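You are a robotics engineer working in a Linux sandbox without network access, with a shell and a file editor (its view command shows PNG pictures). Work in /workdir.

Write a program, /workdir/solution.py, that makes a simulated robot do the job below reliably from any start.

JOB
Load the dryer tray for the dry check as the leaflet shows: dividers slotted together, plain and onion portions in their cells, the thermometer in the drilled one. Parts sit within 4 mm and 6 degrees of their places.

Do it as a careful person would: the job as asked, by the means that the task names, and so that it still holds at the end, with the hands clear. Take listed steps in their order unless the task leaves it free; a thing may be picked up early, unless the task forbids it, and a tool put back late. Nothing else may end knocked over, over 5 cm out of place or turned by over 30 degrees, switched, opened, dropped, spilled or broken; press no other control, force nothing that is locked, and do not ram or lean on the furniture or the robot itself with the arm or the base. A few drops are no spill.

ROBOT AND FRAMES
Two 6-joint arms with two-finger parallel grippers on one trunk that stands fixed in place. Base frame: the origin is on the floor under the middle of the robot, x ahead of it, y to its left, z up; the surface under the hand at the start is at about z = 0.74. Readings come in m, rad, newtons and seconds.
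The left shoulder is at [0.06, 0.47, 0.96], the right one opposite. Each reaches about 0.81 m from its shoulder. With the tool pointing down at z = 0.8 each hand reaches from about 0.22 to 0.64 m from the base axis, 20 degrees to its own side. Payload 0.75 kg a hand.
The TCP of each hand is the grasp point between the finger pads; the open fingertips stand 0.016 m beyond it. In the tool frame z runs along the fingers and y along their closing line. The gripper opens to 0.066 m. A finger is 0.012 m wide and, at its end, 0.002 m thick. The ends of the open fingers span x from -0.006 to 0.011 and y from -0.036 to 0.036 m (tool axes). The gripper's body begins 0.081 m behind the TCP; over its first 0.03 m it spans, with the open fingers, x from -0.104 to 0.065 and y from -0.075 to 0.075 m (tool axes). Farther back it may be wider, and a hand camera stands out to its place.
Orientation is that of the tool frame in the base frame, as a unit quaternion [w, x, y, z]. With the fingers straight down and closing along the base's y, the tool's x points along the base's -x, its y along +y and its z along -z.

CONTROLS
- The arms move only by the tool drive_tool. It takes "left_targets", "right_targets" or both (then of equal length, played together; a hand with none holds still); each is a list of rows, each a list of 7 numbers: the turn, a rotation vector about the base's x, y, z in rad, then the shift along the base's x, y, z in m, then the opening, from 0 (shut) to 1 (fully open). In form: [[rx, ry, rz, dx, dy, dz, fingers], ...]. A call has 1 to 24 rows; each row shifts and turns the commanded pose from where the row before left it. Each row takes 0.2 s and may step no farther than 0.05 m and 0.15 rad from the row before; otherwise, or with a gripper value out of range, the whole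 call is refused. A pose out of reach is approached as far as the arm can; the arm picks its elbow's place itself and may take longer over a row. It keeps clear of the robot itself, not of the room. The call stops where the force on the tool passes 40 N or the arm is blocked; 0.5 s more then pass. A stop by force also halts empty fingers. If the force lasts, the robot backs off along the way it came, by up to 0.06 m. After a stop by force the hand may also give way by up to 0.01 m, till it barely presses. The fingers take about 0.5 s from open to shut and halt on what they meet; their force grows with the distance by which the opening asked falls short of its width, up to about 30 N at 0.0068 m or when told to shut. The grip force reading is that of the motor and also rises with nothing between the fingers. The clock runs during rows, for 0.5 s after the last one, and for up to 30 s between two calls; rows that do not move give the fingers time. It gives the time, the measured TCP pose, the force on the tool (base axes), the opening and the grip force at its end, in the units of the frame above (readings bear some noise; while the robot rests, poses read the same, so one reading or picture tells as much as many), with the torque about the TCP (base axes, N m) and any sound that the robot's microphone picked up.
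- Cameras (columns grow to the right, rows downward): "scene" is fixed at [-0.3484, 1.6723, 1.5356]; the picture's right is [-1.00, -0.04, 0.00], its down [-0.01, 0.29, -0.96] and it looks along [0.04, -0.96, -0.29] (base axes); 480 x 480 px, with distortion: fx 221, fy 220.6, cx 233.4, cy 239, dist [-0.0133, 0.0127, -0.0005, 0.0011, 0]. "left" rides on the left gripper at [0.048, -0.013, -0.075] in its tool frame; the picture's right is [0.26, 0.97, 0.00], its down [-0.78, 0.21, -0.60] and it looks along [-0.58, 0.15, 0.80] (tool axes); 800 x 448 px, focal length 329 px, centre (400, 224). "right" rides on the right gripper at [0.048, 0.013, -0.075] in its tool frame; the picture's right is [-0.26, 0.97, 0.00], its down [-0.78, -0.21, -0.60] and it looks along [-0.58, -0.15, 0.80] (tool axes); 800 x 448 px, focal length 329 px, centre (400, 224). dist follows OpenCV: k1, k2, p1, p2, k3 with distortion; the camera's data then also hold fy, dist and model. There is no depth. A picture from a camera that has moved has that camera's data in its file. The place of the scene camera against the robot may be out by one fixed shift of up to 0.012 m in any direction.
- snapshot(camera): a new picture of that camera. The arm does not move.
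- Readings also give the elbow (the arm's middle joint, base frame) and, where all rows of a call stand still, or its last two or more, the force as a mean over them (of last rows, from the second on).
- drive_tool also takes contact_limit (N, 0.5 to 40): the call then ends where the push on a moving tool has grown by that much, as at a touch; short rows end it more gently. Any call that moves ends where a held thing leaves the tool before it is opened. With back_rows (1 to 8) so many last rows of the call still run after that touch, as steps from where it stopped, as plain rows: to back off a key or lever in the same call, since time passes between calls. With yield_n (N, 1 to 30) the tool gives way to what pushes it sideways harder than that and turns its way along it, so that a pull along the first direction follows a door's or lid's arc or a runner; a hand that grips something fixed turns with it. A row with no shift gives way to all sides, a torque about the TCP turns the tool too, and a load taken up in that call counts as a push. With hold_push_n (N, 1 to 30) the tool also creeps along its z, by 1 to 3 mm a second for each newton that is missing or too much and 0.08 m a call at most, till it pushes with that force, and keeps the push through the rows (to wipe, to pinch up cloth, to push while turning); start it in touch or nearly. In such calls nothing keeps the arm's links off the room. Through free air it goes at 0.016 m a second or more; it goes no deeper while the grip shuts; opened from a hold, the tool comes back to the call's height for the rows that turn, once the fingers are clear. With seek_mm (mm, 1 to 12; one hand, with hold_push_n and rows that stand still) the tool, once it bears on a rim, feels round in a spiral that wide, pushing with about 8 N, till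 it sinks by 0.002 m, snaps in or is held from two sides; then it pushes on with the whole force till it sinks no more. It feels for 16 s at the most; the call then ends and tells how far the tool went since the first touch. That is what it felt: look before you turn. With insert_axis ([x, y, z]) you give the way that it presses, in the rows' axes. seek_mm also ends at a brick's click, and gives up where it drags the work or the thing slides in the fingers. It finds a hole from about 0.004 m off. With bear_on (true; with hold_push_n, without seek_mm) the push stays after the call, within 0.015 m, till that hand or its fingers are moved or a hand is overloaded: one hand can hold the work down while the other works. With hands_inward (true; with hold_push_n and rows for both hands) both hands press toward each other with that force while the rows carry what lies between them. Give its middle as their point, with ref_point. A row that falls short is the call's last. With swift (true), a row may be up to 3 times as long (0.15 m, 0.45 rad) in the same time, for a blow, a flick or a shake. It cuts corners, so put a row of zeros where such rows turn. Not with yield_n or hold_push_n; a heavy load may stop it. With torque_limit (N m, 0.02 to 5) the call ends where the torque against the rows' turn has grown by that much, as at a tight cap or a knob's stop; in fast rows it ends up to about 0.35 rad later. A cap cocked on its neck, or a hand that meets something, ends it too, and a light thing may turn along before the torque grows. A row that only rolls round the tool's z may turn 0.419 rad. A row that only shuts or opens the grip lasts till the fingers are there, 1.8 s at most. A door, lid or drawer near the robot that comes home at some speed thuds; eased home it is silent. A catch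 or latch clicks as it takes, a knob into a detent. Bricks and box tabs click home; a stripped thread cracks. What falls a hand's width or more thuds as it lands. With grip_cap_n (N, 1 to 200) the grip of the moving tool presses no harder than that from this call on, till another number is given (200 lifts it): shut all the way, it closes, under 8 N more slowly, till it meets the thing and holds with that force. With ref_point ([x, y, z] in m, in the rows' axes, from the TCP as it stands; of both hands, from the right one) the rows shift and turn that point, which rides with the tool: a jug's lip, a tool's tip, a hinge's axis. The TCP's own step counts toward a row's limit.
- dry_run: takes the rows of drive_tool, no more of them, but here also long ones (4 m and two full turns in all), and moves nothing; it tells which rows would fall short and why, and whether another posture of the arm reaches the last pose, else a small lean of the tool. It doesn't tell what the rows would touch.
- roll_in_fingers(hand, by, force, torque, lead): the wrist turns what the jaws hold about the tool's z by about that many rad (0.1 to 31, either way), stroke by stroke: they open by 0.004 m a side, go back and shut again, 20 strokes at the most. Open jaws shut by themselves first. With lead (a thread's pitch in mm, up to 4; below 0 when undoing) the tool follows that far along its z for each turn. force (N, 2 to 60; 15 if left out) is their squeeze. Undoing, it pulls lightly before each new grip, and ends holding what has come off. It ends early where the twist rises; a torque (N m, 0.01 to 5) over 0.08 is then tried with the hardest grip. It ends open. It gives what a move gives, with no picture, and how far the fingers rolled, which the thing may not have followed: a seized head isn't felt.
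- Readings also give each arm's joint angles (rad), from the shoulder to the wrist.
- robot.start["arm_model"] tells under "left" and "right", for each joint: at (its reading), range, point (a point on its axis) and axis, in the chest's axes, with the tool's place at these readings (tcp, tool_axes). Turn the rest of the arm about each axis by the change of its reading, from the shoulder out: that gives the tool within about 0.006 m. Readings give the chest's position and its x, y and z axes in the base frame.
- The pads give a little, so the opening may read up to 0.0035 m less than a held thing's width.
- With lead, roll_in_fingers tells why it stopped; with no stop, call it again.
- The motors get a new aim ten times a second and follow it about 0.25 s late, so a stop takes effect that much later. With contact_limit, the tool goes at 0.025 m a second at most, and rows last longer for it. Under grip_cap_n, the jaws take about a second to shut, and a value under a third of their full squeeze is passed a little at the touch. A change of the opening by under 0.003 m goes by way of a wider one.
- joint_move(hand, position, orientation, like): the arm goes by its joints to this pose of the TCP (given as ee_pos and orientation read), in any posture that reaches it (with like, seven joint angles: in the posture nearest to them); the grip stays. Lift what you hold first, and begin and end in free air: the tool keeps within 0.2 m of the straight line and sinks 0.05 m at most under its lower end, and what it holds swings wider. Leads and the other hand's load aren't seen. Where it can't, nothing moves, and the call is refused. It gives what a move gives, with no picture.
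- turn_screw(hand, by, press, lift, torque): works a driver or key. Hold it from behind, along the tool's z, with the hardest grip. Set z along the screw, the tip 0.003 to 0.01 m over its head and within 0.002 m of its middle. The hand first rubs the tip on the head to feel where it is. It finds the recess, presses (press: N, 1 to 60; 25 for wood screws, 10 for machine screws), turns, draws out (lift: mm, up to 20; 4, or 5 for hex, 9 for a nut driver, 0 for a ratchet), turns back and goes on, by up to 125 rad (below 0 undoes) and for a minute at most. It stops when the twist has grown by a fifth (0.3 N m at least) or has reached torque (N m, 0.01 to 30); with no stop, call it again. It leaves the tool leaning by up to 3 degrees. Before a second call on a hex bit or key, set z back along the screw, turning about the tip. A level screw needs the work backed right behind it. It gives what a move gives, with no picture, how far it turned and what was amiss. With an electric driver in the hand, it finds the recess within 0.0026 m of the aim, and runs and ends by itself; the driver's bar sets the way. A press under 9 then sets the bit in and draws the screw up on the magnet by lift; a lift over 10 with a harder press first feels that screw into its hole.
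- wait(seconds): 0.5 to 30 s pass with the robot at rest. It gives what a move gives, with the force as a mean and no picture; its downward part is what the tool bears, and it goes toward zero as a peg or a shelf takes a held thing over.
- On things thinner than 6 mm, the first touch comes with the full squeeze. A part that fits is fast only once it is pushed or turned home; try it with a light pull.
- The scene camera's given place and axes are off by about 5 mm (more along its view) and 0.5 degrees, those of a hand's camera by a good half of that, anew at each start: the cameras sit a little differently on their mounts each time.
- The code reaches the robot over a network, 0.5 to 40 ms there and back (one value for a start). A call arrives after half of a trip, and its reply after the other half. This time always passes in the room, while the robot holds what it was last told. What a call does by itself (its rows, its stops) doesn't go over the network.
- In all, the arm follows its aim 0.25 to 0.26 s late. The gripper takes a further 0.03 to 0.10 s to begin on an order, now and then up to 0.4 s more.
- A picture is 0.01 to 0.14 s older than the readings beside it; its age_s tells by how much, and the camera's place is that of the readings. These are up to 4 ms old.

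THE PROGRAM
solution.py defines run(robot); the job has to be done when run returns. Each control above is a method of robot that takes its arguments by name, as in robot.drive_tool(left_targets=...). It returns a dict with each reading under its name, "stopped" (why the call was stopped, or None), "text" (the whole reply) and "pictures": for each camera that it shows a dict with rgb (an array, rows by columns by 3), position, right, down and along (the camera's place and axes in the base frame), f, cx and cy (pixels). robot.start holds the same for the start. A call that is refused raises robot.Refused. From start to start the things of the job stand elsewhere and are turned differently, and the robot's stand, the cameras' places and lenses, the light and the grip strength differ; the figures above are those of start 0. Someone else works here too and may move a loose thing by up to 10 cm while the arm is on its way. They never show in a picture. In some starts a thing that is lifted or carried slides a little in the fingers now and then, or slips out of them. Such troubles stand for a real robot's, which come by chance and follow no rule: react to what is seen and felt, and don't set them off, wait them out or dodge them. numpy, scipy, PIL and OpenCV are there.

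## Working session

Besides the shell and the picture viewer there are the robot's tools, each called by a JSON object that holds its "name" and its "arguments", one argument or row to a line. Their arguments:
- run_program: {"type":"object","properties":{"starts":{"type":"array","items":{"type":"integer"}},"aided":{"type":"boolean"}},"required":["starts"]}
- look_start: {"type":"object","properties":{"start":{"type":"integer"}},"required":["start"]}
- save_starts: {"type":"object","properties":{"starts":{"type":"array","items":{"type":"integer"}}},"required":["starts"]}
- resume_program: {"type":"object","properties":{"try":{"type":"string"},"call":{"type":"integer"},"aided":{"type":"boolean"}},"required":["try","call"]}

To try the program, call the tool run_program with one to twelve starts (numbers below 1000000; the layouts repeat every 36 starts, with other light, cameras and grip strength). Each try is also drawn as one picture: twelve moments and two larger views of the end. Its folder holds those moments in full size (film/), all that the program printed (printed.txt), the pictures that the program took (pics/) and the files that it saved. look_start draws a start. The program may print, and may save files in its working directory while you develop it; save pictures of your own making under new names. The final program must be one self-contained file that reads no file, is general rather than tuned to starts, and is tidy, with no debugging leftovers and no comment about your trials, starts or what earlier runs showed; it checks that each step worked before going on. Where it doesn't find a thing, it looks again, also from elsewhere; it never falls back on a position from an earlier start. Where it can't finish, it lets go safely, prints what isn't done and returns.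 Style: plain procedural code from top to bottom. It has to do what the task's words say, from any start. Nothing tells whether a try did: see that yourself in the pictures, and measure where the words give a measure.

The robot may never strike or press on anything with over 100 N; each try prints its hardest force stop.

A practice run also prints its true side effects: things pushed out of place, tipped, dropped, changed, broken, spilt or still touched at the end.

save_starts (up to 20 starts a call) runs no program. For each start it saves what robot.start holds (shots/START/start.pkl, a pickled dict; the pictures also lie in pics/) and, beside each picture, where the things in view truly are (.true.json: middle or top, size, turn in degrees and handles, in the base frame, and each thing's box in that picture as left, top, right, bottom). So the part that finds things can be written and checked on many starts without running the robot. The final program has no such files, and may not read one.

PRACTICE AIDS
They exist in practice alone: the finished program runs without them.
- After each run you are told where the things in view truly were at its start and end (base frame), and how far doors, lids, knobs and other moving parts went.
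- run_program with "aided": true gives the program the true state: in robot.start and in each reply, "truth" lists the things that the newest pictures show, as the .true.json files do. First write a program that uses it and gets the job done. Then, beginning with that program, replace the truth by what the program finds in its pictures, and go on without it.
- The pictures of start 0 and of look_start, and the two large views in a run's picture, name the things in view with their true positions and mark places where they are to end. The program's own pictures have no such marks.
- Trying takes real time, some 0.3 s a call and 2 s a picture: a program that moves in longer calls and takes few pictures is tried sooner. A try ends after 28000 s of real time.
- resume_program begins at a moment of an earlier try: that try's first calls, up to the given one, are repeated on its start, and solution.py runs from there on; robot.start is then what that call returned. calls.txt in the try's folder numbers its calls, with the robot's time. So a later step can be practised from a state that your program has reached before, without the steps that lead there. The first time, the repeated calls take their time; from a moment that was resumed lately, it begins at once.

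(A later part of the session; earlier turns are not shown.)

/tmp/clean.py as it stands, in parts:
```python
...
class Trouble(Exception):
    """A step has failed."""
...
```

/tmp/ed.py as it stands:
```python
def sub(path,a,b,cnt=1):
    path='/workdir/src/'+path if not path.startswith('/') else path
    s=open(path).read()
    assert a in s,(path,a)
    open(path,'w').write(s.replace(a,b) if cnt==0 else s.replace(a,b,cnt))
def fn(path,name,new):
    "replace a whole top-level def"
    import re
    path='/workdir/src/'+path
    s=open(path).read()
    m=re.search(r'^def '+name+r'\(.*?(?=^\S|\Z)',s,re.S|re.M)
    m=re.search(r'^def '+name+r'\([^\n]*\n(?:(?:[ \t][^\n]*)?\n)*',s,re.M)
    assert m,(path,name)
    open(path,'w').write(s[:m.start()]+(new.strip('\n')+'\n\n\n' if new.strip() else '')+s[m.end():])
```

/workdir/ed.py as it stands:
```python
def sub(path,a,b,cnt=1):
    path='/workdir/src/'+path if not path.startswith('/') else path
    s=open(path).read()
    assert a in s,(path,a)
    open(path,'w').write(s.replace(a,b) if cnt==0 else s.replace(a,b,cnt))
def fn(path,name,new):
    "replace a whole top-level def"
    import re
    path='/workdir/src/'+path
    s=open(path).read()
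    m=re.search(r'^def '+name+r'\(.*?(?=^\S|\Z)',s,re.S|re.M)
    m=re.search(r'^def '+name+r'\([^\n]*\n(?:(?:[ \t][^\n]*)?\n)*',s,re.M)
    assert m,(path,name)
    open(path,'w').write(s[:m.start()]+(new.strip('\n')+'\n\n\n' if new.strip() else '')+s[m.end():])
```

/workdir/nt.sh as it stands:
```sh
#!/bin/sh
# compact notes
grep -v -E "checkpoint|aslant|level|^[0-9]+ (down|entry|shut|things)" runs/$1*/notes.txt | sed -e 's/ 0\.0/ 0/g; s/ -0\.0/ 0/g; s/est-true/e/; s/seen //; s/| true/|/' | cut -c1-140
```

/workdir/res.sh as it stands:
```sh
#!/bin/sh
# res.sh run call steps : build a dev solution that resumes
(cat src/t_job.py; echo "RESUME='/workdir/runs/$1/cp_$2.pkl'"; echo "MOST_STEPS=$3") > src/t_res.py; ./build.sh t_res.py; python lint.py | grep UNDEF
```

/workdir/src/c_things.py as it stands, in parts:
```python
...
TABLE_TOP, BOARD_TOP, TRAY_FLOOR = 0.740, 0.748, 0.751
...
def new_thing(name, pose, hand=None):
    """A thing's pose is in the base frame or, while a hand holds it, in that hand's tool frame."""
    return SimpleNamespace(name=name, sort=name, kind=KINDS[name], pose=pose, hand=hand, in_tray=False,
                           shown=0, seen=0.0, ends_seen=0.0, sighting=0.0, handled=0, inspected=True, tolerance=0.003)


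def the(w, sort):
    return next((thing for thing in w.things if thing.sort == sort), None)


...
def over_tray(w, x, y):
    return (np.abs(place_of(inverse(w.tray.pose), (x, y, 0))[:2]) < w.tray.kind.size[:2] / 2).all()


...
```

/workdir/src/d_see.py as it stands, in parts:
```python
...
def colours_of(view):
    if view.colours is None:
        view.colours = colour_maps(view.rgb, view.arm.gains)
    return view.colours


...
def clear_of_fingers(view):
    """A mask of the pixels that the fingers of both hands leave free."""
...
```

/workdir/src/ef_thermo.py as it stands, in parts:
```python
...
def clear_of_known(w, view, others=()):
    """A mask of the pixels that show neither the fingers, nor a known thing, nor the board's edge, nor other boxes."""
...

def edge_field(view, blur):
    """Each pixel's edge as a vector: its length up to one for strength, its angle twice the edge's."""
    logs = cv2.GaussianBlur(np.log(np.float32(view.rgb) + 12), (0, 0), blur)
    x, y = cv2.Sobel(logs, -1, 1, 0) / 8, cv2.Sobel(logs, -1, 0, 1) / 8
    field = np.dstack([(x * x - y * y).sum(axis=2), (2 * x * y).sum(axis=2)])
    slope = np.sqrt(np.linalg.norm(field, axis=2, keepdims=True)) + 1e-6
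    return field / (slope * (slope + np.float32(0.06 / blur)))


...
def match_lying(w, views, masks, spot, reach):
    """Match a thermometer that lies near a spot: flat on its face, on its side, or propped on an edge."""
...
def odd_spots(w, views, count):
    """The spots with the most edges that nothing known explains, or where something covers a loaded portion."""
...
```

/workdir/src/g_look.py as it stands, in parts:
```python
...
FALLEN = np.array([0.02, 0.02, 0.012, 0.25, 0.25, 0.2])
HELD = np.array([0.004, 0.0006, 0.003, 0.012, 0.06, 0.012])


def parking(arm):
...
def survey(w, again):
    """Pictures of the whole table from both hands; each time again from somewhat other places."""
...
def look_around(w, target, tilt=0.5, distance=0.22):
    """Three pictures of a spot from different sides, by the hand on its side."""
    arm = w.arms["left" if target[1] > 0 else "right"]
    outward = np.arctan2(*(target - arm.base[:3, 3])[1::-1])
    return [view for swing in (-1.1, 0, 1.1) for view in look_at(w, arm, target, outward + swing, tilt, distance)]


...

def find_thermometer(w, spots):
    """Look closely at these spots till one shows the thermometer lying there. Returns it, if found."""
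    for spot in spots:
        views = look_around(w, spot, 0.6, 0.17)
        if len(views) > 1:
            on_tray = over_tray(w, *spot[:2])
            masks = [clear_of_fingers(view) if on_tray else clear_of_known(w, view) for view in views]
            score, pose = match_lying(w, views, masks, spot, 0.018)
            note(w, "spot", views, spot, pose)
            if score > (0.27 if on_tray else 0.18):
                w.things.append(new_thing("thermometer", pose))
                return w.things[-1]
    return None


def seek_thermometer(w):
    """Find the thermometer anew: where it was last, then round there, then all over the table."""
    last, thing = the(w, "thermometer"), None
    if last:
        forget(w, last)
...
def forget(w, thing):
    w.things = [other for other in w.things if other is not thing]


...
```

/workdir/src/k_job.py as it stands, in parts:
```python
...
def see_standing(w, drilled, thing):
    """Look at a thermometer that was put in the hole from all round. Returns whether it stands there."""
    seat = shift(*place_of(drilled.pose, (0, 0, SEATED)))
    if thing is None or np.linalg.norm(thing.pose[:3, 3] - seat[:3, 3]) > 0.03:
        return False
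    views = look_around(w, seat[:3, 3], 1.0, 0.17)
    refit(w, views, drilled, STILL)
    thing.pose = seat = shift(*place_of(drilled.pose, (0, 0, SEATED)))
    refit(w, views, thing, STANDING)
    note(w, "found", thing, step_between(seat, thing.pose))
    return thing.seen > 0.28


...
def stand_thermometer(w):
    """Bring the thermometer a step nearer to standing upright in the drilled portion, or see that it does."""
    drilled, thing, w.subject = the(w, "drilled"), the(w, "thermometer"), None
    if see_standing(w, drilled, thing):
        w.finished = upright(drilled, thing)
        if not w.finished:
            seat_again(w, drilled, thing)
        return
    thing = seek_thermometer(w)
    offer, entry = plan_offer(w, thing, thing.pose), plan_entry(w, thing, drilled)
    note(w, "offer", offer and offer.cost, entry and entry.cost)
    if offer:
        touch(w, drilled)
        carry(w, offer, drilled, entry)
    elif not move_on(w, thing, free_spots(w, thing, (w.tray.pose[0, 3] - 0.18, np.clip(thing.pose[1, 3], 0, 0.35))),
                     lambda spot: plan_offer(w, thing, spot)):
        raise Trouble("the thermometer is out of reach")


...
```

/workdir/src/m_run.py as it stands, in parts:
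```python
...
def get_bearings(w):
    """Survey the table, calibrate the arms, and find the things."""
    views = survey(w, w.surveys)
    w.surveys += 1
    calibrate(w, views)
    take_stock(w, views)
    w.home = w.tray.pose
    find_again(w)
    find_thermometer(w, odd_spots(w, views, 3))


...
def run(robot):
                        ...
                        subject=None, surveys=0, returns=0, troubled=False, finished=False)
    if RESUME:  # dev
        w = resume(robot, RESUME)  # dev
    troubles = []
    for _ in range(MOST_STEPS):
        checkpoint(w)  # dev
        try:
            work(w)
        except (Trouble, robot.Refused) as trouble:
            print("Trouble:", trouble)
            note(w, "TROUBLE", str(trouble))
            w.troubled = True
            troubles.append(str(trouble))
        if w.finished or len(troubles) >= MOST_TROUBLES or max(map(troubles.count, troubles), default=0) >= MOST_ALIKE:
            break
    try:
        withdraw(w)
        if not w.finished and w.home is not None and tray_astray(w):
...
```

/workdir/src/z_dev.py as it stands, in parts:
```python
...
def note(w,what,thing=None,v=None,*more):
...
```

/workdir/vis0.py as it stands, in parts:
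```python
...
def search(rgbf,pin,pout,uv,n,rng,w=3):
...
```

```bash
cd /workdir && for s in 153 160 161; do echo == $s; awk '/LET FALL thermo/{f=1} f' runs/052_start$s/notes.txt | grep -v checkpoint | cut -c1-150 | head -24; done; echo; grep -h " spot " runs/05[02]*/notes.txt | wc -l
```

```text
== 153
637 LET FALL thermometer 1
637 TROUBLE let fall thermometer 
676 inspect tray-home -0.6 1.1 0.1 0.0 -0.0 0.1 0.59
   long 0.0 0.0 off -2.4 0.7 -0.3 y-0.2 0.86/0.96 ok true -3.0 0.0 0.5
   cross -49.2 0.0 off -1.9 0.8 -0.3 y-0.3 0.67/0.93 ok true -1.8 1.0 0.5
   cross -147.6 0.0 off -1.9 0.3 -0.2 y-0.1 0.76/0.91 ok true -2.4 0.0 0.5
   cross 49.2 0.0 off -2.7 0.1 -0.2 y-0.9 0.63/0.93 ok true -3.2 0.0 0.5
   cross 147.6 0.0 off -1.8 -0.5 -0.2 y1.3 0.54/0.89 ok true -2.6 0.0 0.5
   plain -196.8 46.8 off 0.2 0.6 -0.6 y0.7 0.98/0.99 ok true -0.2 0.2 0.5
   onion 196.8 46.8 off -1.0 0.1 -0.6 y-0.0 0.92/0.95 ok true -1.8 0.2 0.5
   drilled 196.8 -46.8 off -0.3 0.3 -0.5 y-0.5 0.97/0.98 ok true -0.8 -0.2 0.5
   plain -196.8 -46.8 off -0.2 1.4 -0.7 y0.2 0.98/0.98 ok true -0.2 0.8 0.5
   plain -98.4 46.8 off 0.6 -0.4 -0.6 y-0.2 0.98/0.99 ok true 0.4 -0.8 0.5
   plain -98.4 -46.8 off 0.1 1.3 -0.7 y0.2 0.97/0.97 ok true 0.4 0.8 0.5
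   onion 0.0 46.8 off -0.6 0.2 -0.6 y0.8 0.96/0.98 ok true -1.0 -0.8 0.5
   onion 98.4 46.8 off -0.8 -0.1 -0.6 y0.3 0.95/0.98 ok true -1.4 -0.8 0.5
   onion 0.0 -46.8 off -1.3 0.7 -0.5 y0.5 0.98/0.99 ok true -2.0 -0.2 0.5
   onion 98.4 -46.8 off 1.4 -0.2 -0.5 y-0.2 0.96/0.99 ok true 0.6 -0.2 0.5
682 spot 484.8 -74.6 756.0 -> 483.1 -74.7 759.8 tilt 151 0.14 0.18 0.21
696 spot 440.0 -456.0 756.0 -> 447.7 -476.7 754.0 tilt 58 0.04 0.15 0.10
703 spot 398.0 -456.0 756.0 -> 410.9 -477.7 753.8 tilt 62 0.03 0.16 0.10
741 spot 678.0 394.0 756.0 -> 672.1 394.3 755.2 tilt 93 0.10 0.15 0.13
748 spot 512.0 -146.0 756.0 -> 530.9 -147.3 762.1 tilt 73 0.05 0.09 0.06
755 spot 554.0 -146.0 756.0 -> 549.0 -147.8 762.5 tilt 70 0.04 0.08 0.06
== 160
777 LET FALL thermometer 1
777 TROUBLE let fall thermometer 
816 inspect tray-home 0.4 1.5 0.1 0.0 -0.0 0.5 0.60
   long 0.0 0.0 off -0.9 -1.0 -0.0 y-0.1 0.89/0.95 ok true -1.0 -1.0 0.5
   cross -147.6 0.0 off -0.7 -0.6 0.0 y0.8 0.79/0.92 ok true -0.4 0.6 0.5
   cross -49.2 0.0 off -1.2 -0.6 -0.2 y0.2 0.74/0.93 ok true -0.8 -0.1 0.5
   cross 49.2 0.0 off -0.5 -1.1 -0.1 y0.5 0.68/0.88 ok true -0.2 -1.9 0.5
   cross 147.6 0.0 off -0.8 -1.4 -0.1 y1.1 0.70/0.87 ok true -0.6 -2.6 0.5
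   plain -196.8 -46.8 off -0.8 0.2 -0.3 y-0.7 0.99/0.99 ok true -1.0 1.2 0.5
   onion 196.8 46.8 off 1.1 -0.1 -0.1 y-0.3 0.96/0.97 ok true 2.0 -2.3 0.5
   drilled 196.8 -46.8 off -1.7 1.3 -0.3 y-0.1 0.93/0.93 ok true -1.6 -0.6 0.5
   plain -196.8 46.8 off -1.4 -0.1 -0.4 y-0.5 0.99/0.99 ok true -0.4 0.6 0.5
   onion 0.0 46.8 off -1.8 0.4 -0.3 y-0.9 0.96/0.97 ok true -1.2 0.2 0.5
   onion 98.4 -46.8 off -0.5 1.2 -0.3 y0.4 0.98/0.99 ok true -0.2 0.1 0.5
   plain -98.4 46.8 off 1.0 -0.9 -0.3 y-0.1 0.97/0.99 ok true 1.2 -0.1 0.5
   onion 98.4 46.8 off -1.7 -0.0 -0.3 y0.2 0.93/0.96 ok true -0.6 -0.5 0.5
   onion 0.0 -46.8 off -1.5 0.9 -0.2 y-0.6 0.97/0.99 ok true -1.8 0.8 0.5
   plain -98.4 -46.8 off 0.4 -1.0 -0.1 y2.5 0.98/0.98 ok true -0.4 -0.5 0.5
822 spot 487.0 -116.8 756.0 -> 489.0 -109.6 780.6 tilt 78 0.15 0.25 0.18
836 spot 662.0 326.0 756.0 -> 667.5 325.3 755.5 tilt 109 0.09 0.15 0.15
843 spot 378.0 -500.0 756.0 -> 391.2 -522.2 753.9 tilt 61 0.03 0.16 0.10 ([0.455, -0.122, 0.775], 131)
881 spot 806.0 380.0 756.0 -> 827.4 375.7 753.6 tilt 90 0.12 0.16 0.15
887 spot 732.0 380.0 756.0 -> 721.9 370.1 754.0 tilt 80 0.10 0.14 0.10
893 spot 692.0 368.0 756.0 -> 706.3 380.6 755.8 tilt 61 0.08 0.15 0.11
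== 161
777 LET FALL thermometer 1
777 TROUBLE let fall thermometer 
816 inspect tray-home 0.2 2.1 0.2 -0.0 0.0 0.4 0.56
   long 0.0 0.0 off -0.1 0.2 -0.2 y0.3 0.92/0.96 ok true 0.0 0.0 0.5
   cross -49.2 0.0 off -0.7 -0.2 -0.2 y0.7 0.67/0.93 ok true -0.8 -1.0 0.5
   cross -147.6 0.0 off -0.7 -0.5 -0.2 y0.4 0.69/0.94 ok true -0.4 -1.0 0.5
   cross 49.2 0.0 off -0.4 0.3 -0.4 y0.4 0.65/0.86 ok true -0.2 0.0 0.5
   cross 147.6 0.0 off -0.9 0.0 -0.1 y0.3 0.76/0.90 ok true -0.6 0.0 0.5
   plain -98.4 46.8 off -1.2 0.2 -0.4 y0.4 0.97/0.95 ok true -0.6 -0.8 0.5
   drilled 196.8 -46.8 off -2.9 -0.5 -0.4 y-0.2 0.93/0.93 BAD true -2.8 -0.2 0.5
   onion 0.0 -46.8 off -0.3 1.2 -0.3 y0.7 0.97/0.98 ok true 0.0 0.8 0.5
   plain -196.8 46.8 off -1.6 -0.6 -0.4 y0.1 0.96/0.98 ok true -1.2 -1.8 0.5
   onion 196.8 46.8 off -1.5 2.9 -0.4 y0.6 0.96/0.98 ok true -0.8 3.2 0.5
   plain -196.8 -46.8 off 1.5 1.1 -0.4 y0.0 0.99/0.99 ok true 1.8 -0.2 0.5
   plain -98.4 -46.8 off 1.1 -0.8 -0.4 y-0.2 0.98/0.99 ok true 1.4 -1.2 0.5
   onion 98.4 -46.8 off -1.4 1.2 -0.3 y-0.6 0.97/0.98 ok true -1.4 0.8 0.5
   onion 98.4 46.8 off -2.1 0.9 -0.4 y0.9 0.95/0.94 ok true -1.4 1.2 0.5
   onion 0.0 46.8 off 1.8 -0.0 -0.0 y-0.1 0.97/0.97 ok true 2.0 0.2 0.5
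816 == plan drilled right lean5 off0 yaw-90 cost 0.0 from 478.1 -166.1 762.1 gap -0.095 wanted 0.086
819 before portion -0.3 0.1 0.0 -0.0 -0.0 -0.0 seen 0.79/0.96 n72 drilled 0.89 0.11 q49 | true 194 -47 4 y0 t0 est-true -0.1 -0.3 -0.9 y-0.2
822 down portion 1.0 2.7 0.5 
824 shut portion 0.7 2.6 0.8 w 65.9 56.6
826 slid portion -0.5 0.2 1.5 
831 slid to portion 0.2 -0.1 0.0 -0.0 -0.0 -0.0 seen 0.92/0.90 n79 | true 197 -46 4 y0 t0 est-true -0.0 -0.3 -0.5 y0.0

141
```

```bash
cd /workdir && awk '/^831/{f=1} f' runs/052_start161/notes.txt | grep -v -E "checkpoint|^   " | cut -c1-150 | head -12; python - <<'E'
import cv2,numpy as np,glob
rows=[]
for r,n in (('153','0682'),('160','0822')):
    ims=[cv2.imread(f)[60:400,200:600] for f in sorted(glob.glob(f'runs/052_start{r}/m{n}_*.jpg'))]
    rows.append(np.hstack(ims[:3]))
cv2.imwrite('v/a.png',np.vstack(rows))
E
```

```text
831 slid to portion 0.2 -0.1 0.0 -0.0 -0.0 -0.0 seen 0.92/0.90 n79 | true 197 -46 4 y0 t0 est-true -0.0 -0.3 -0.5 y0.0
867 inspect tray-home 0.2 2.0 0.3 -0.0 -0.0 0.4 0.56
873 spot 480.4 -169.6 756.0 -> 479.0 -163.4 788.3 tilt 56 0.17 0.23 0.22
887 spot 482.0 -162.0 756.0 -> 478.7 -162.7 788.3 tilt 54 0.16 0.21 0.20
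895 spot 660.0 260.0 756.0 -> 659.2 247.1 753.1 tilt 49 0.09 0.15 0.15
933 spot 482.0 -162.0 756.0 -> 479.2 -163.6 788.5 tilt 56 0.16 0.24 0.21
940 spot 548.0 -244.0 756.0 -> 559.8 -244.2 762.1 tilt 71 0.04 0.08 0.06
947 spot 502.0 -242.0 756.0 -> 513.4 -244.4 761.8 tilt 83 0.04 0.08 0.06
954 spot 564.0 298.0 756.0 -> 542.8 308.4 762.7 tilt 83 0.03 0.07 0.06
954 TROUBLE cannot find the thermometer 
992 spot 482.0 -162.0 756.0 -> 486.7 -159.5 785.1 tilt 69 0.16 0.22 0.21
999 spot 490.0 -244.0 756.0 -> 500.4 -244.2 762.1 tilt 73 0.04 0.08 0.06
```

View /workdir/v/a.png

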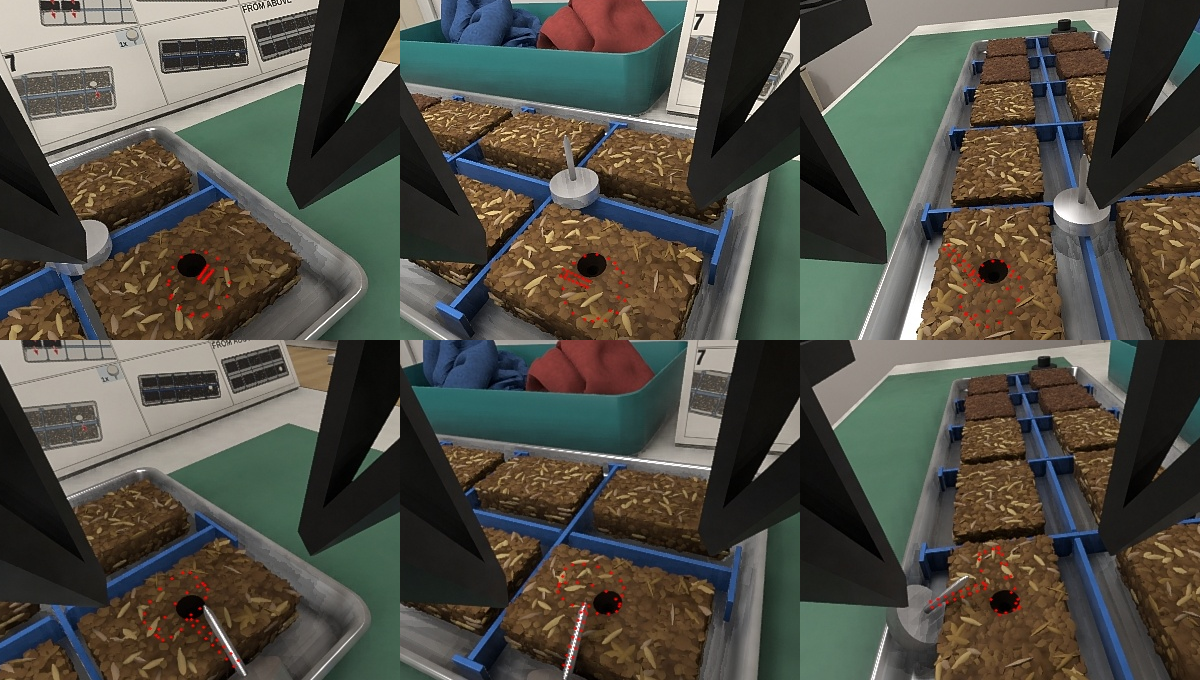

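```bash
cd /workdir && awk '/^893/{f=1} f' runs/052_start160/notes.txt | grep -v -E "checkpoint|^   " | cut -c1-130 | grep -v -E "spot.* 0\.[01][0-9] 0\.[01][0-9] 0\.[01][0-9]" | head -14; cat > s1.py <<'E'
import sys,glob,pickle,time,types
src=''.join(open(f).read() for f in sorted(glob.glob('src/[a-s]_*.py')+glob.glob('src/ef_*.py')))
exec(src); note=lambda *a:None
def mm(step): return ' '.join('%.0f'%v for v in step[:3]*1000)
def load(f):
    w,(tray,views,truth)=pickle.load(open(f,'rb'))
    return w,views,truth
def steel(view):
    c=colours_of(view)
    other=cv2.blur(np.maximum.reduce([c[n] for n in ('brown','blue','dark','green')]),(3,3))
    return clear_of_fingers(view)&cv2.dilate(cv2.morphologyEx(np.uint8(255*(other<128)),cv2.MORPH_OPEN,np.ones((3,3))),np.ones((9,9)))
if __name__=='__main__':
    ims=[]
    for r,n,spot in (('153',682,(.4848,-.0746)),('160',822,(.487,-.1168)),('161',873,(.4804,-.1696))):
        w,views,truth=load(f'runs/052_start{r}/k_{n}_spot.pkl')
        masks=[steel(v) for v in views]
        ims.append(np.hstack([(v.rgb*(m[...,None]>0))[::-1,::-1,::-1][60:400,200:600] for v,m in zip(views,masks)]))
        t=time.time();res=[]
        for dx,dy in itertools.product((-.036,0,.036),repeat=2):
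            s,p=match_lying(w,views,masks,np.r_[spot[0]+dx,spot[1]+dy,.756],.018);res.append((s,mm(p[:3,3]),round(np.degrees(np.arccos(p[2,2])))))
        print(r,['%.2f %s t%d'%x for x in sorted(res)[::-1]],time.time()-t)
    cv2.imwrite('v/a.png',np.vstack(ims))
E
python s1.py
```

```text
900 TROUBLE cannot find the thermometer 
951 spot 766.0 382.0 756.0 -> 751.0 364.8 754.3 tilt 97 0.10 0.21 0.17
951 offer  0
951 TROUBLE the thermometer is out of reach 
1013 offer  0
1013 TROUBLE the thermometer is out of reach 
1019 spot 831.2 372.4 756.0 -> 847.8 367.5 753.5 tilt 91 0.18 0.21 0.17
1019 offer  0
1019 TROUBLE the thermometer is out of reach 
1025 spot 847.8 367.5 756.0 -> 873.4 368.9 753.8 tilt 97 0.12 0.25 0.19
1025 offer  0
1025 TROUBLE the thermometer is out of reach 
1031 spot 873.4 368.9 756.0 -> 879.1 368.4 753.9 tilt 98 0.17 0.23 0.19
1031 offer  0
153 ['0.41 531 -35 772 t180', '0.20 448 -115 769 t92', '0.19 449 -56 772 t90', '0.19 449 -43 772 t92', '0.15 521 -130 779 t79', '0.15 461 -28 778 t180', '0.14 499 -122 784 t83', '0.14 527 -59 767 t86', '0.10 508 -53 768 t101'] 11.753406286239624
160 ['0.37 448 -115 765 t130', '0.22 482 -116 788 t56', '0.17 542 -166 780 t88', '0.17 456 -80 763 t109', '0.17 522 -68 768 t90', '0.16 438 -163 770 t91', '0.14 503 -163 763 t104', '0.13 536 -98 766 t110', '0.13 474 -70 766 t96'] 11.699068307876587
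161 ['0.22 480 -163 788 t49', '0.20 443 -142 770 t102', '0.20 532 -217 762 t89', '0.19 498 -119 770 t86', '0.19 502 -115 764 t92', '0.18 442 -199 772 t98', '0.18 440 -152 779 t100', '0.17 498 -170 773 t123', '0.16 501 -218 763 t97'] 11.260804653167725
```

View /workdir/v/a.png

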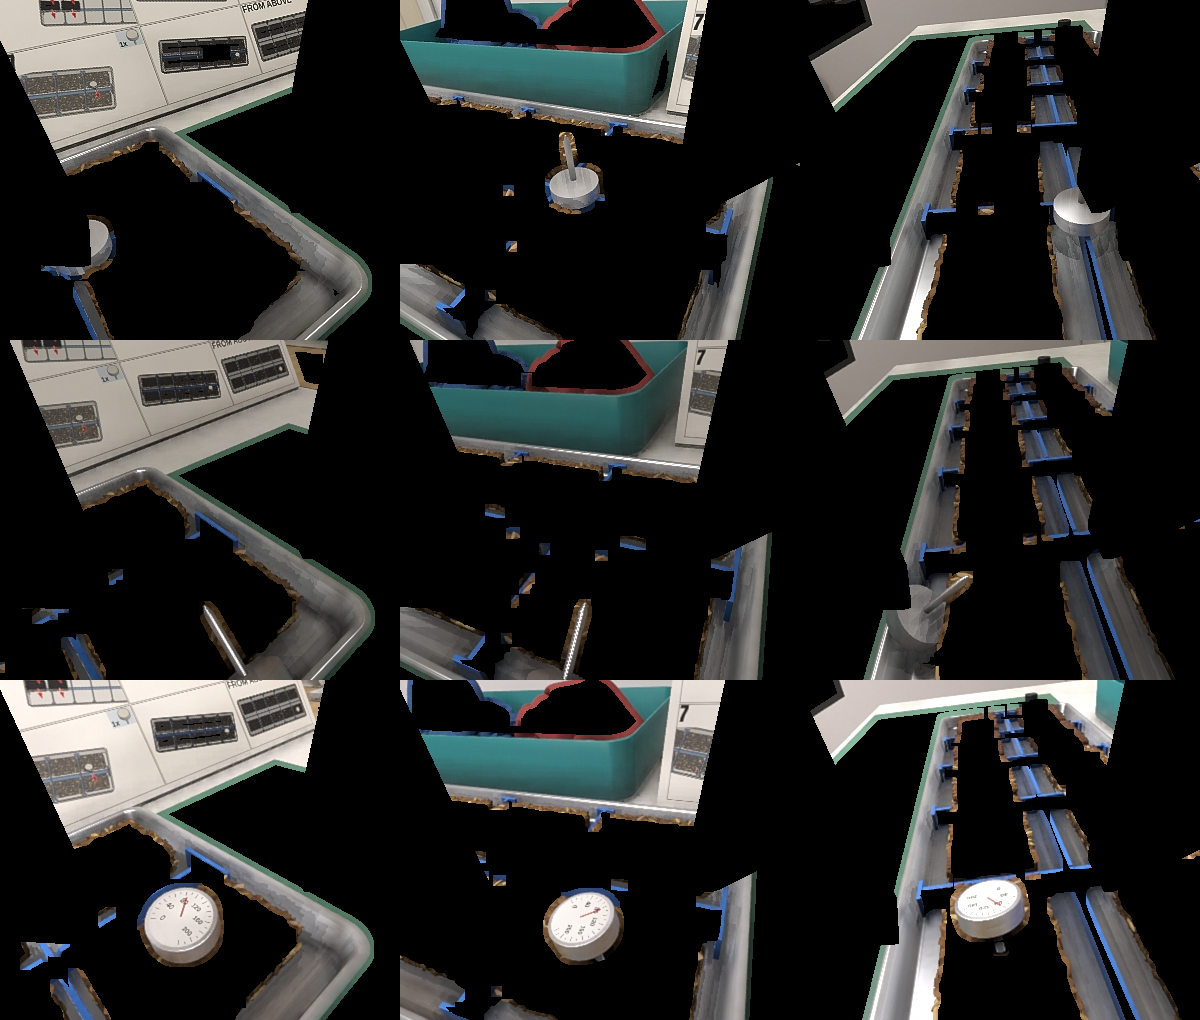

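```bash
cd /workdir && python - <<'E'
import glob,re,numpy as np
T=[];F=[]
for f in sorted(glob.glob('runs/04[5-9]*/notes.txt')+glob.glob('runs/05*/notes.txt')):
    for l in open(f):
        m=re.match(r'(\d+) spot (\S+) (\S+) \S+ -> (\S+) (\S+) (\S+) tilt (\d+) (\S+) (\S+) (\S+)(.*)',l)
        if not m: continue
        p=np.array(m.group(4,5),float);s=max(map(float,m.group(8,9,10)));t=re.search(r'\[(\S+), (\S+), ',m[11])
        ok=t and np.linalg.norm(p-1000*np.array(t.group(1,2),float))<25
        (T if ok else F).append((s,f.split('/')[1],m[1],int(m[7]),*map(int,p)))
print(len(T),len(F));print(np.percentile([t[0] for t in T],[0,10,25,50,75,100]))
for t in sorted(T)[:10]:print('T',t)
for t in sorted(F)[::-1][:22]:print('F',t)
E
```

```text
Traceback (most recent call last):
  File "<stdin>", line 7, in <module>
ValueError: could not convert string to float: '0.38/0.38'
```

```bash
cd /workdir && python - <<'E'
import glob,re,numpy as np
T=[];F=[]
for f in sorted(glob.glob('runs/04[5-9]*/notes.txt')+glob.glob('runs/05*/notes.txt')):
    for l in open(f):
        m=re.match(r'(\d+) spot (\S+) (\S+) \S+ -> (\S+) (\S+) (\S+) tilt (\d+) (\S+) (\S+) (\S+)(.*)',l)
        if not m or '/' in l: continue
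        p=np.array(m.group(4,5),float);s=max(map(float,m.group(8,9,10)));t=re.search(r'\[(\S+), (\S+), ',m[11])
        ok=t and np.linalg.norm(p-1000*np.array(t.group(1,2),float))<25
        (T if ok else F).append((s,f.split('/')[1],m[1],int(m[7]),*map(int,p)))
print(len(T),len(F));print(np.percentile([t[0] for t in T],[0,10,25,50,75,100]))
for t in sorted(T)[:10]:print('T',t)
for t in sorted(F)[::-1][:22]:print('F',t)
E
```

```text
10 106
[0.27   0.297  0.3325 0.355  0.445  0.49  ]
T (0.27, '052_start151', '38', 149, 694, 414)
T (0.3, '052_start156', '44', 180, 686, 345)
T (0.33, '052_start157', '38', 180, 454, 616)
T (0.34, '052_start157', '720', 180, 453, 616)
T (0.35, '052_start150', '38', 180, 401, 578)
T (0.36, '052_start153', '38', 180, 292, 553)
T (0.43, '052_start155', '38', 180, 539, 384)
T (0.45, '052_start152', '69', 180, 528, 436)
T (0.46, '052_start160', '38', 180, 402, 461)
T (0.49, '052_start161', '38', 66, 601, 351)
F (0.47, '052_start161', '749', 66, 601, 351)
F (0.46, '052_start160', '747', 180, 403, 461)
F (0.46, '052_start156', '799', 180, 602, 372)
F (0.43, '052_start157', '841', 65, 359, 0)
F (0.42, '052_start155', '646', 180, 539, 384)
F (0.35, '052_start154', '69', 180, 725, 386)
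F (0.35, '052_start154', '640', 180, 725, 387)
F (0.34, '052_start154', '768', 92, 423, 15)
F (0.34, '052_start153', '609', 180, 292, 553)
F (0.34, '052_start150', '606', 180, 401, 578)
F (0.29, '052_start157', '816', 48, 474, -98)
F (0.27, '052_start154', '713', 60, 492, -169)
F (0.25, '052_start160', '822', 78, 489, -109)
F (0.25, '052_start160', '1025', 97, 873, 368)
F (0.24, '052_start161', '933', 56, 479, -163)
F (0.24, '052_start160', '1049', 99, 874, 369)
F (0.23, '052_start161', '873', 56, 479, -163)
F (0.23, '052_start161', '1284', 45, 481, -162)
F (0.23, '052_start161', '1225', 70, 487, -158)
F (0.23, '052_start161', '1167', 60, 478, -164)
F (0.23, '052_start161', '1050', 82, 485, -169)
F (0.23, '052_start160', '1043', 100, 872, 369)
```

```bash
cd /workdir && PYTHONPATH=. python - <<'E'
from ed import *
fn('src/g_look.py','find_thermometer','''def find_thermometer(w, spots):
    """Look closely at these spots till one clearly shows the thermometer lying there, or else go by the likeliest.
    Among the portions it stands out less: there the search is wider, and only a clear match counts."""
    best, found = 0.18, []
    for spot in spots:
        views, on_tray = look_around(w, spot, 0.6, 0.17), over_tray(w, *spot[:2])
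        if len(views) < 2:
            continue
        masks = [clear_of_fingers(view) if on_tray else clear_of_known(w, view) for view in views]
        for x, y in itertools.product((-0.036, 0, 0.036) if on_tray else [0], repeat=2):
            score, pose = match_lying(w, views, masks, spot + (x, y, 0), 0.018)
            if x == y == 0 or score > CLEARLY:  # dev
                note(w, "spot", views, spot, pose)
            if score > max(best, CLEARLY * on_tray):
                best, found = score, [new_thing("thermometer", pose)]
        if best > CLEARLY:
            break
    w.things += found
''')
fn('src/g_look.py','seek_thermometer','''def likely_spots(w, last):
    """Where to look for the thermometer: where it was last, then round there, then all over the table."""
    if last:
        spot = np.r_[last.pose[:2, 3], BOARD_TOP + 0.008]
        yield spot
        yield from odd_spots(w, look_around(w, spot, distance=0.26), 2)
    w.surveys += 1
    yield from odd_spots(w, survey(w, w.surveys), 4)


def seek_thermometer(w, last):
    forget(w, last)
    find_thermometer(w, likely_spots(w, last))
    if the(w, "thermometer") is None:
        raise Trouble("cannot find the thermometer")
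    return the(w, "thermometer")
''')
sub('src/g_look.py','''HELD = np.array([0.004, 0.0006, 0.003, 0.012, 0.06, 0.012])
''','''HELD = np.array([0.004, 0.0006, 0.003, 0.012, 0.06, 0.012])
CLEARLY = 0.265
''')
sub('src/k_job.py','thing = seek_thermometer(w)','thing = seek_thermometer(w, thing)')
sub('src/k_job.py','np.linalg.norm(thing.pose[:3, 3] - seat[:3, 3]) > 0.03','np.linalg.norm(thing.pose[:2, 3] - seat[:2, 3]) > 0.03')
sub('src/k_job.py','"""Look at a thermometer that was put in the hole from all round. Returns whether it stands there."""','"""Look from all round at a thermometer that was last over the hole. Returns whether it stands in it."""')
sub('src/m_run.py','''        except (Trouble, robot.Refused) as trouble:
            print("Trouble:"''','''        except (Trouble, robot.Refused, ValueError) as trouble:
            print("Trouble:"''')
E
diff -r src src_bak9 | head -5; ./res.sh 052_start153 676 8; grep -n "checkpoint" runs/052_start160/notes.txt | grep " *816 "
```

```text
Only in src: t_fall.py
332:816 checkpointTraceback (most recent call last):
  File "<stdin>", line 2, in <module>
  File "/workdir/ed.py", line 10, in fn
    s=open(path).read()
      ~~~~^^^^^^
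FileNotFoundError: [Errno 2] No such file or directory: '/workdir/src/src/g_look.py'
```

```bash
cd /workdir && PYTHONPATH=. python - <<'E'
from ed import *
fn('g_look.py','find_thermometer','''def find_thermometer(w, spots):
    """Look closely at these spots till one clearly shows the thermometer lying there, or else go by the likeliest.
    Among the portions it stands out less: there the search is wider, and only a clear match counts."""
    best, found = 0.18, []
    for spot in spots:
        views, on_tray = look_around(w, spot, 0.6, 0.17), over_tray(w, *spot[:2])
        if len(views) < 2:
            continue
        masks = [clear_of_fingers(view) if on_tray else clear_of_known(w, view) for view in views]
        for x, y in itertools.product((-0.036, 0, 0.036) if on_tray else [0], repeat=2):
            score, pose = match_lying(w, views, masks, spot + (x, y, 0), 0.018)
            if x == y == 0 or score > CLEARLY:  # dev
                note(w, "spot", views, spot, pose)
            if score > max(best, CLEARLY * on_tray):
                best, found = score, [new_thing("thermometer", pose)]
        if best > CLEARLY:
            break
    w.things += found
''')
fn('g_look.py','seek_thermometer','''def likely_spots(w, last):
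    """Where to look for the thermometer: where it was last, then round there, then all over the table."""
    if last:
        spot = np.r_[last.pose[:2, 3], BOARD_TOP + 0.008]
        yield spot
        yield from odd_spots(w, look_around(w, spot, distance=0.26), 2)
    w.surveys += 1
    yield from odd_spots(w, survey(w, w.surveys), 4)


def seek_thermometer(w, last):
    forget(w, last)
    find_thermometer(w, likely_spots(w, last))
    if the(w, "thermometer") is None:
        raise Trouble("cannot find the thermometer")
    return the(w, "thermometer")
''')
sub('g_look.py','''HELD = np.array([0.004, 0.0006, 0.003, 0.012, 0.06, 0.012])
''','''HELD = np.array([0.004, 0.0006, 0.003, 0.012, 0.06, 0.012])
CLEARLY = 0.265
''')
sub('k_job.py','thing = seek_thermometer(w)','thing = seek_thermometer(w, thing)')
sub('k_job.py','np.linalg.norm(thing.pose[:3, 3] - seat[:3, 3]) > 0.03','np.linalg.norm(thing.pose[:2, 3] - seat[:2, 3]) > 0.03')
sub('k_job.py','"""Look at a thermometer that was put in the hole from all round. Returns whether it stands there."""','"""Look from all round at a thermometer that was last over the hole. Returns whether it stands in it."""')
sub('m_run.py','''        except (Trouble, robot.Refused) as trouble:
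            print("Trouble:"''','''        except (Trouble, robot.Refused, ValueError) as trouble:
            print("Trouble:"''')
E
diff -rq src src_bak9 | head -5; ./res.sh 052_start153 676 8
```

```text
Files src/g_look.py and src_bak9/g_look.py differ
Files src/k_job.py and src_bak9/k_job.py differ
Files src/m_run.py and src_bak9/m_run.py differ
Only in src: t_fall.py
Files src/t_res.py and src_bak9/t_res.py differ
```

{"name": "resume_program", "arguments": {
  "try": "052_start153",
  "call": 676,
  "aided": true
}}

```text
start 153: the program ran to its end; ended at 1572 s after 304 calls; force stops 0; side effects: bt spine is still touched; bt cross0 is still touched; picture: runs/053_start153/film.png
truly, at the start (base frame, m): dryer tray middle [0.529, 0.12, 0.758], turned -90.0 degrees; long divider middle [0.381, 0.12, 0.756], turned -90.0 degrees; cross divider middle [0.298, 0.235, 0.756], turned -90.0 degrees; cross divider middle [0.338, 0.235, 0.756], turned -90.0 degrees; cross divider middle [0.338, 0.005, 0.756], turned -90.0 degrees; plain beef portion middle [0.306, 0.422, 0.759], turned -99.0 degrees; plain beef portion middle [0.359, 0.614, 0.755], turned 47.0 degrees; plain beef portion middle [0.462, 0.441, 0.759], turned -169.0 degrees; onion beef portion middle [0.336, -0.195, 0.759], turned 3.0 degrees; onion beef portion middle [0.301, -0.32, 0.759], turned -99.0 degrees; onion beef portion middle [0.46, -0.371, 0.751], turned -171.0 degrees; onion beef portion middle [0.446, -0.255, 0.759], turned -82.0 degrees; onion beef portion middle [0.604, -0.194, 0.759], turned -7.0 degrees; drilled onion portion middle [0.582, -0.339, 0.757], turned 12.0 degrees; button thermometer middle [0.291, 0.551, 0.768], turned 34.0 degrees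; green board middle [0.453, 0.12, 0.744], turned -90.0 degrees
truly, at the end (base frame, m): dryer tray middle [0.528, 0.121, 0.758], turned -90.0 degrees; long divider middle [0.239, -0.111, 0.826], turned 9.0 degrees; cross divider middle [0.379, -0.001, 0.756], turned 96.0 degrees; cross divider middle [0.272, -0.002, 0.752], turned -74.0 degrees; plain beef portion middle [0.482, 0.318, 0.762], turned -89.0 degrees; plain beef portion middle [0.574, 0.318, 0.762], turned 91.0 degrees; plain beef portion middle [0.482, 0.219, 0.762], turned -89.0 degrees; plain beef portion middle [0.574, 0.219, 0.762], turned 90.0 degrees; onion beef portion middle [0.481, 0.022, 0.762], turned 90.0 degrees; onion beef portion middle [0.575, -0.074, 0.762], turned -90.0 degrees; onion beef portion middle [0.574, 0.024, 0.762], turned -90.0 degrees; onion beef portion middle [0.481, 0.123, 0.762], turned 90.0 degrees; green board middle [0.453, 0.12, 0.744], turned -90.0 degrees; thermometer stand middle [0.586, 0.48, 0.758], turned -90.0 degrees
Trouble: cannot find every long and cross
Trouble: cannot find every long and cross
Trouble: cannot find every long and cross
Not done: 1 long divider(s) not in place; 4 cross divider(s) not in place; the thermometer not seen standing upright in its hole.
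calls 980 pictures 163 real s 941 cpu 189
```

```bash
cd /workdir && ./nt.sh 053_start153 | head -24; grep "LET FALL" runs/052_start153/notes.txt; python - <<'E'
import cv2,numpy as np,glob
fs=sorted(glob.glob('runs/053_start153/m0*.jpg'))[:3]
cv2.imwrite('v/a.png',np.hstack([cv2.imread(f)[60:400,200:600] for f in fs]))
E
```

```text
682 found thermo -3.6 -3.9 -1.2 2.5 13.0 0 0.17 at 481.8 -77.1 790.2 tilt 13.3
689 spot 481.8 -77.1 756.0 -> 440.8 -22.4 762.1 tilt 105 0.15 0.28 0.24
689 spot 481.8 -77.1 756.0 -> 470.1 -78.1 762.2 tilt 87 0.13 0.21 0.18
689 spot 481.8 -77.1 756.0 -> 506.4 -23.0 764.9 tilt 102 0.15 0.29 0.22
689 spot 481.8 -77.1 756.0 -> 533.6 -124.5 765.2 tilt 94 0.15 0.39 0.25
689 spot 481.8 -77.1 756.0 -> 529.0 -58.4 771.1 tilt 82 0.14 0.31 0.24
689 spot 481.8 -77.1 756.0 -> 531.2 -35.2 772.5 tilt 180 0.39 0.34 0.30
689 offer  0
692 before thermo -0.6 1.0 0.1 0 0 0 0.31 at 533.0 -123.5 765.2 tilt 94.4
700 held thermo 5.7 -0.5 -0.2 0.1 -9.1 0.7 0.25 at 358.3 -2.3 793.4 tilt 103.4 ([0.348, 09, 0.816], 174)
704 lower thermometer -0.4 -1.9 -3.5 
709 placed thermo 0.6 1.9 3.3 0.4 -0.3 0.3
717 spot 357.5 4.2 756.0 -> 358.1 15.7 762.7 tilt 93 0.11 0.31 0.16
717 offer 0.7294348282168872 0
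720 before thermo 0 6.4 0 0 0 0 0.24 at 358.0 22.1 762.7 tilt 93.4
725 meeting -0.3669549450017593 0
730 held thermo -8.1 0.4 5.2 0 0.7 -0.1 0.20 at 357.8 -4.8 989.9 tilt 90.6 ([0.279, 037, 1.011], 166)
732 meet thermometer -0.3 1.1 1.1 
738 held thermo -1.1 0.3 5.6 0.3 3.7 -0.2 0.22 at 354.2 0.1 985.4 tilt 92.4 ([0.28, 041, 1.01], 164)
745 hole [('left', '-0.3 0.3')] 
745 held thermo -2.6 -0.8 -4.8 0.1 4.5 0 0.25 at 485.3 -72.2 835.0 tilt 4.0
751 lower thermometer 0.2 -0.4 -2.6 
758 placed thermo -0.2 0.5 2.6 0.6 0.1 -0.1
794 found long  00/0.03 n814
51 LET FALL long 0.88
384 LET FALL onion 0.58
474 LET FALL onion 0.96
637 LET FALL thermometer 1
```

View /workdir/v/a.png

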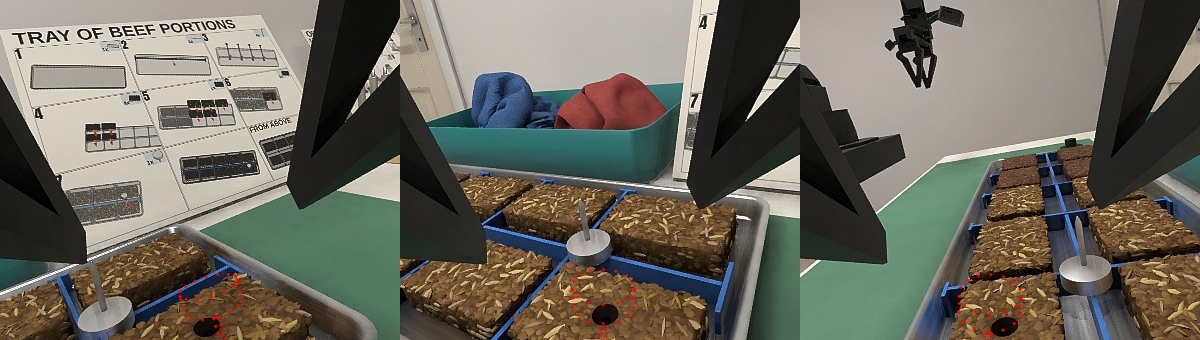

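```bash
cd /workdir && PYTHONPATH=. python - <<'E'
from ed import *
sub('ef_thermo.py','''def edge_field(view, blur):''','''def near_steel(view):
    """A mask of the pixels that are clear of the fingers and on or beside something bright and colourless."""
    coloured = np.max([colours_of(view)[colour] for colour in ("brown", "blue", "green", "dark")], axis=0)
    steel = cv2.erode(np.uint8(255 * (cv2.blur(coloured, (3, 3)) < 128)), np.ones((3, 3), np.uint8))
    return clear_of_fingers(view) & cv2.dilate(steel, np.ones((11, 11), np.uint8))


def edge_field(view, blur):''')
sub('g_look.py','masks = [clear_of_fingers(view) if on_tray','masks = [near_steel(view) if on_tray')
E
cat > s2.py <<'E'
from s1 import *
import re
jobs=[]
for f in sorted(glob.glob('runs/05[23]*/notes.txt')):
    seen=[]
    for l in open(f):
        m=re.match(r'(\d+) spot (\S+) (\S+) \S+ ->',l)
        if m:
            spot=np.r_[float(m[2])/1000,float(m[3])/1000,.756]
            if any(np.linalg.norm(spot-s)<.02 for s in seen): continue
            seen.append(spot);jobs.append((f.replace('notes.txt',f'k_{m[1]}_spot.pkl'),spot))
for f,spot in jobs[int(sys.argv[1])::2]:
    w,views,truth=load(f)
    if not over_tray(w,*spot[:2]): continue
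    masks=[near_steel(v) for v in views];res=[]
    for dx,dy in itertools.product((-.036,0,.036),repeat=2):
        s,p=match_lying(w,views,masks,spot+(dx,dy,0),.018);res.append((s,mm(p[:3,3]),round(np.degrees(np.arccos(p[2,2])))))
    print(f[5:-9],mm(spot[:2]),['%.2f %s t%d'%x for x in sorted(res)[::-1][:3]],flush=True)
E
(OMP_NUM_THREADS=1 python s2.py 0 > /tmp/a0 & OMP_NUM_THREADS=1 python s2.py 1 > /tmp/a1; wait); sort /tmp/a0 /tmp/a1
```

```text
052_start153/k_682 485 -75 ['0.41 531 -35 772 t180', '0.20 448 -115 769 t92', '0.19 449 -56 772 t90']
052_start154/k_713 494 -172 ['0.25 492 -169 789 t58', '0.19 509 -123 769 t89', '0.19 463 -211 761 t89']
052_start157/k_795 480 -127 ['0.28 476 -101 788 t55', '0.22 476 -103 789 t62', '0.20 443 -167 770 t92']
052_start157/k_816 482 -100 ['0.24 475 -98 788 t49', '0.20 450 -74 771 t100', '0.20 509 -75 771 t72']
052_start160/k_822 487 -117 ['0.37 448 -115 765 t130', '0.22 482 -116 788 t56', '0.17 542 -166 780 t88']
052_start161/k_873 480 -170 ['0.22 480 -163 788 t49', '0.20 443 -142 770 t102', '0.20 532 -217 762 t89']
053_start153/k_689 482 -77 ['0.38 531 -35 773 t180', '0.23 433 -54 769 t92', '0.22 433 -60 769 t93']
```

```bash
cd /workdir && sed -i 's/^CLEARLY = 0.265/CLEARLY = 0.29/' src/g_look.py && ./res.sh 052_start153 676 10
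```

```text
(no output)
```

{"name": "resume_program", "arguments": {
  "try": "052_start153",
  "call": 676,
  "aided": true
}}

```text
start 153: the program ran to its end; ended at 1413 s after 238 calls; force stops 0; side effects: none; picture: runs/054_start153/film.png
truly, at the start (base frame, m): dryer tray middle [0.529, 0.12, 0.758], turned -90.0 degrees; long divider middle [0.381, 0.12, 0.756], turned -90.0 degrees; cross divider middle [0.298, 0.235, 0.756], turned -90.0 degrees; cross divider middle [0.338, 0.235, 0.756], turned -90.0 degrees; cross divider middle [0.338, 0.005, 0.756], turned -90.0 degrees; plain beef portion middle [0.306, 0.422, 0.759], turned -99.0 degrees; plain beef portion middle [0.359, 0.614, 0.755], turned 47.0 degrees; plain beef portion middle [0.462, 0.441, 0.759], turned -169.0 degrees; onion beef portion middle [0.336, -0.195, 0.759], turned 3.0 degrees; onion beef portion middle [0.301, -0.32, 0.759], turned -99.0 degrees; onion beef portion middle [0.46, -0.371, 0.751], turned -171.0 degrees; onion beef portion middle [0.446, -0.255, 0.759], turned -82.0 degrees; onion beef portion middle [0.604, -0.194, 0.759], turned -7.0 degrees; drilled onion portion middle [0.582, -0.339, 0.757], turned 12.0 degrees; button thermometer middle [0.291, 0.551, 0.768], turned 34.0 degrees; green board middle [0.453, 0.12, 0.744], turned -90.0 degrees
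truly, at the end (base frame, m): dryer tray middle [0.528, 0.121, 0.758], turned -90.0 degrees; long divider middle [0.528, 0.124, 0.759], turned -90.0 degrees; cross divider middle [0.528, 0.271, 0.759], turned -180.0 degrees; cross divider middle [0.528, -0.024, 0.759], turned -179.0 degrees; cross divider middle [0.529, 0.172, 0.759], turned 180.0 degrees; cross divider middle [0.528, 0.075, 0.759], turned -1.0 degrees; plain beef portion middle [0.482, 0.318, 0.762], turned -89.0 degrees; plain beef portion middle [0.575, 0.318, 0.762], turned 91.0 degrees; plain beef portion middle [0.482, 0.219, 0.762], turned -89.0 degrees; plain beef portion middle [0.574, 0.219, 0.762], turned 90.0 degrees; onion beef portion middle [0.481, 0.022, 0.762], turned 90.0 degrees; onion beef portion middle [0.575, -0.074, 0.762], turned -90.0 degrees; onion beef portion middle [0.574, 0.024, 0.762], turned -90.0 degrees; onion beef portion middle [0.574, 0.122, 0.762], turned -89.0 degrees; onion beef portion middle [0.481, 0.123, 0.762], turned 90.0 degrees; drilled onion portion middle [0.48, -0.077, 0.762], turned -91.0 degrees
The tray is loaded.
calls 914 pictures 100 real s 449 cpu 29
```

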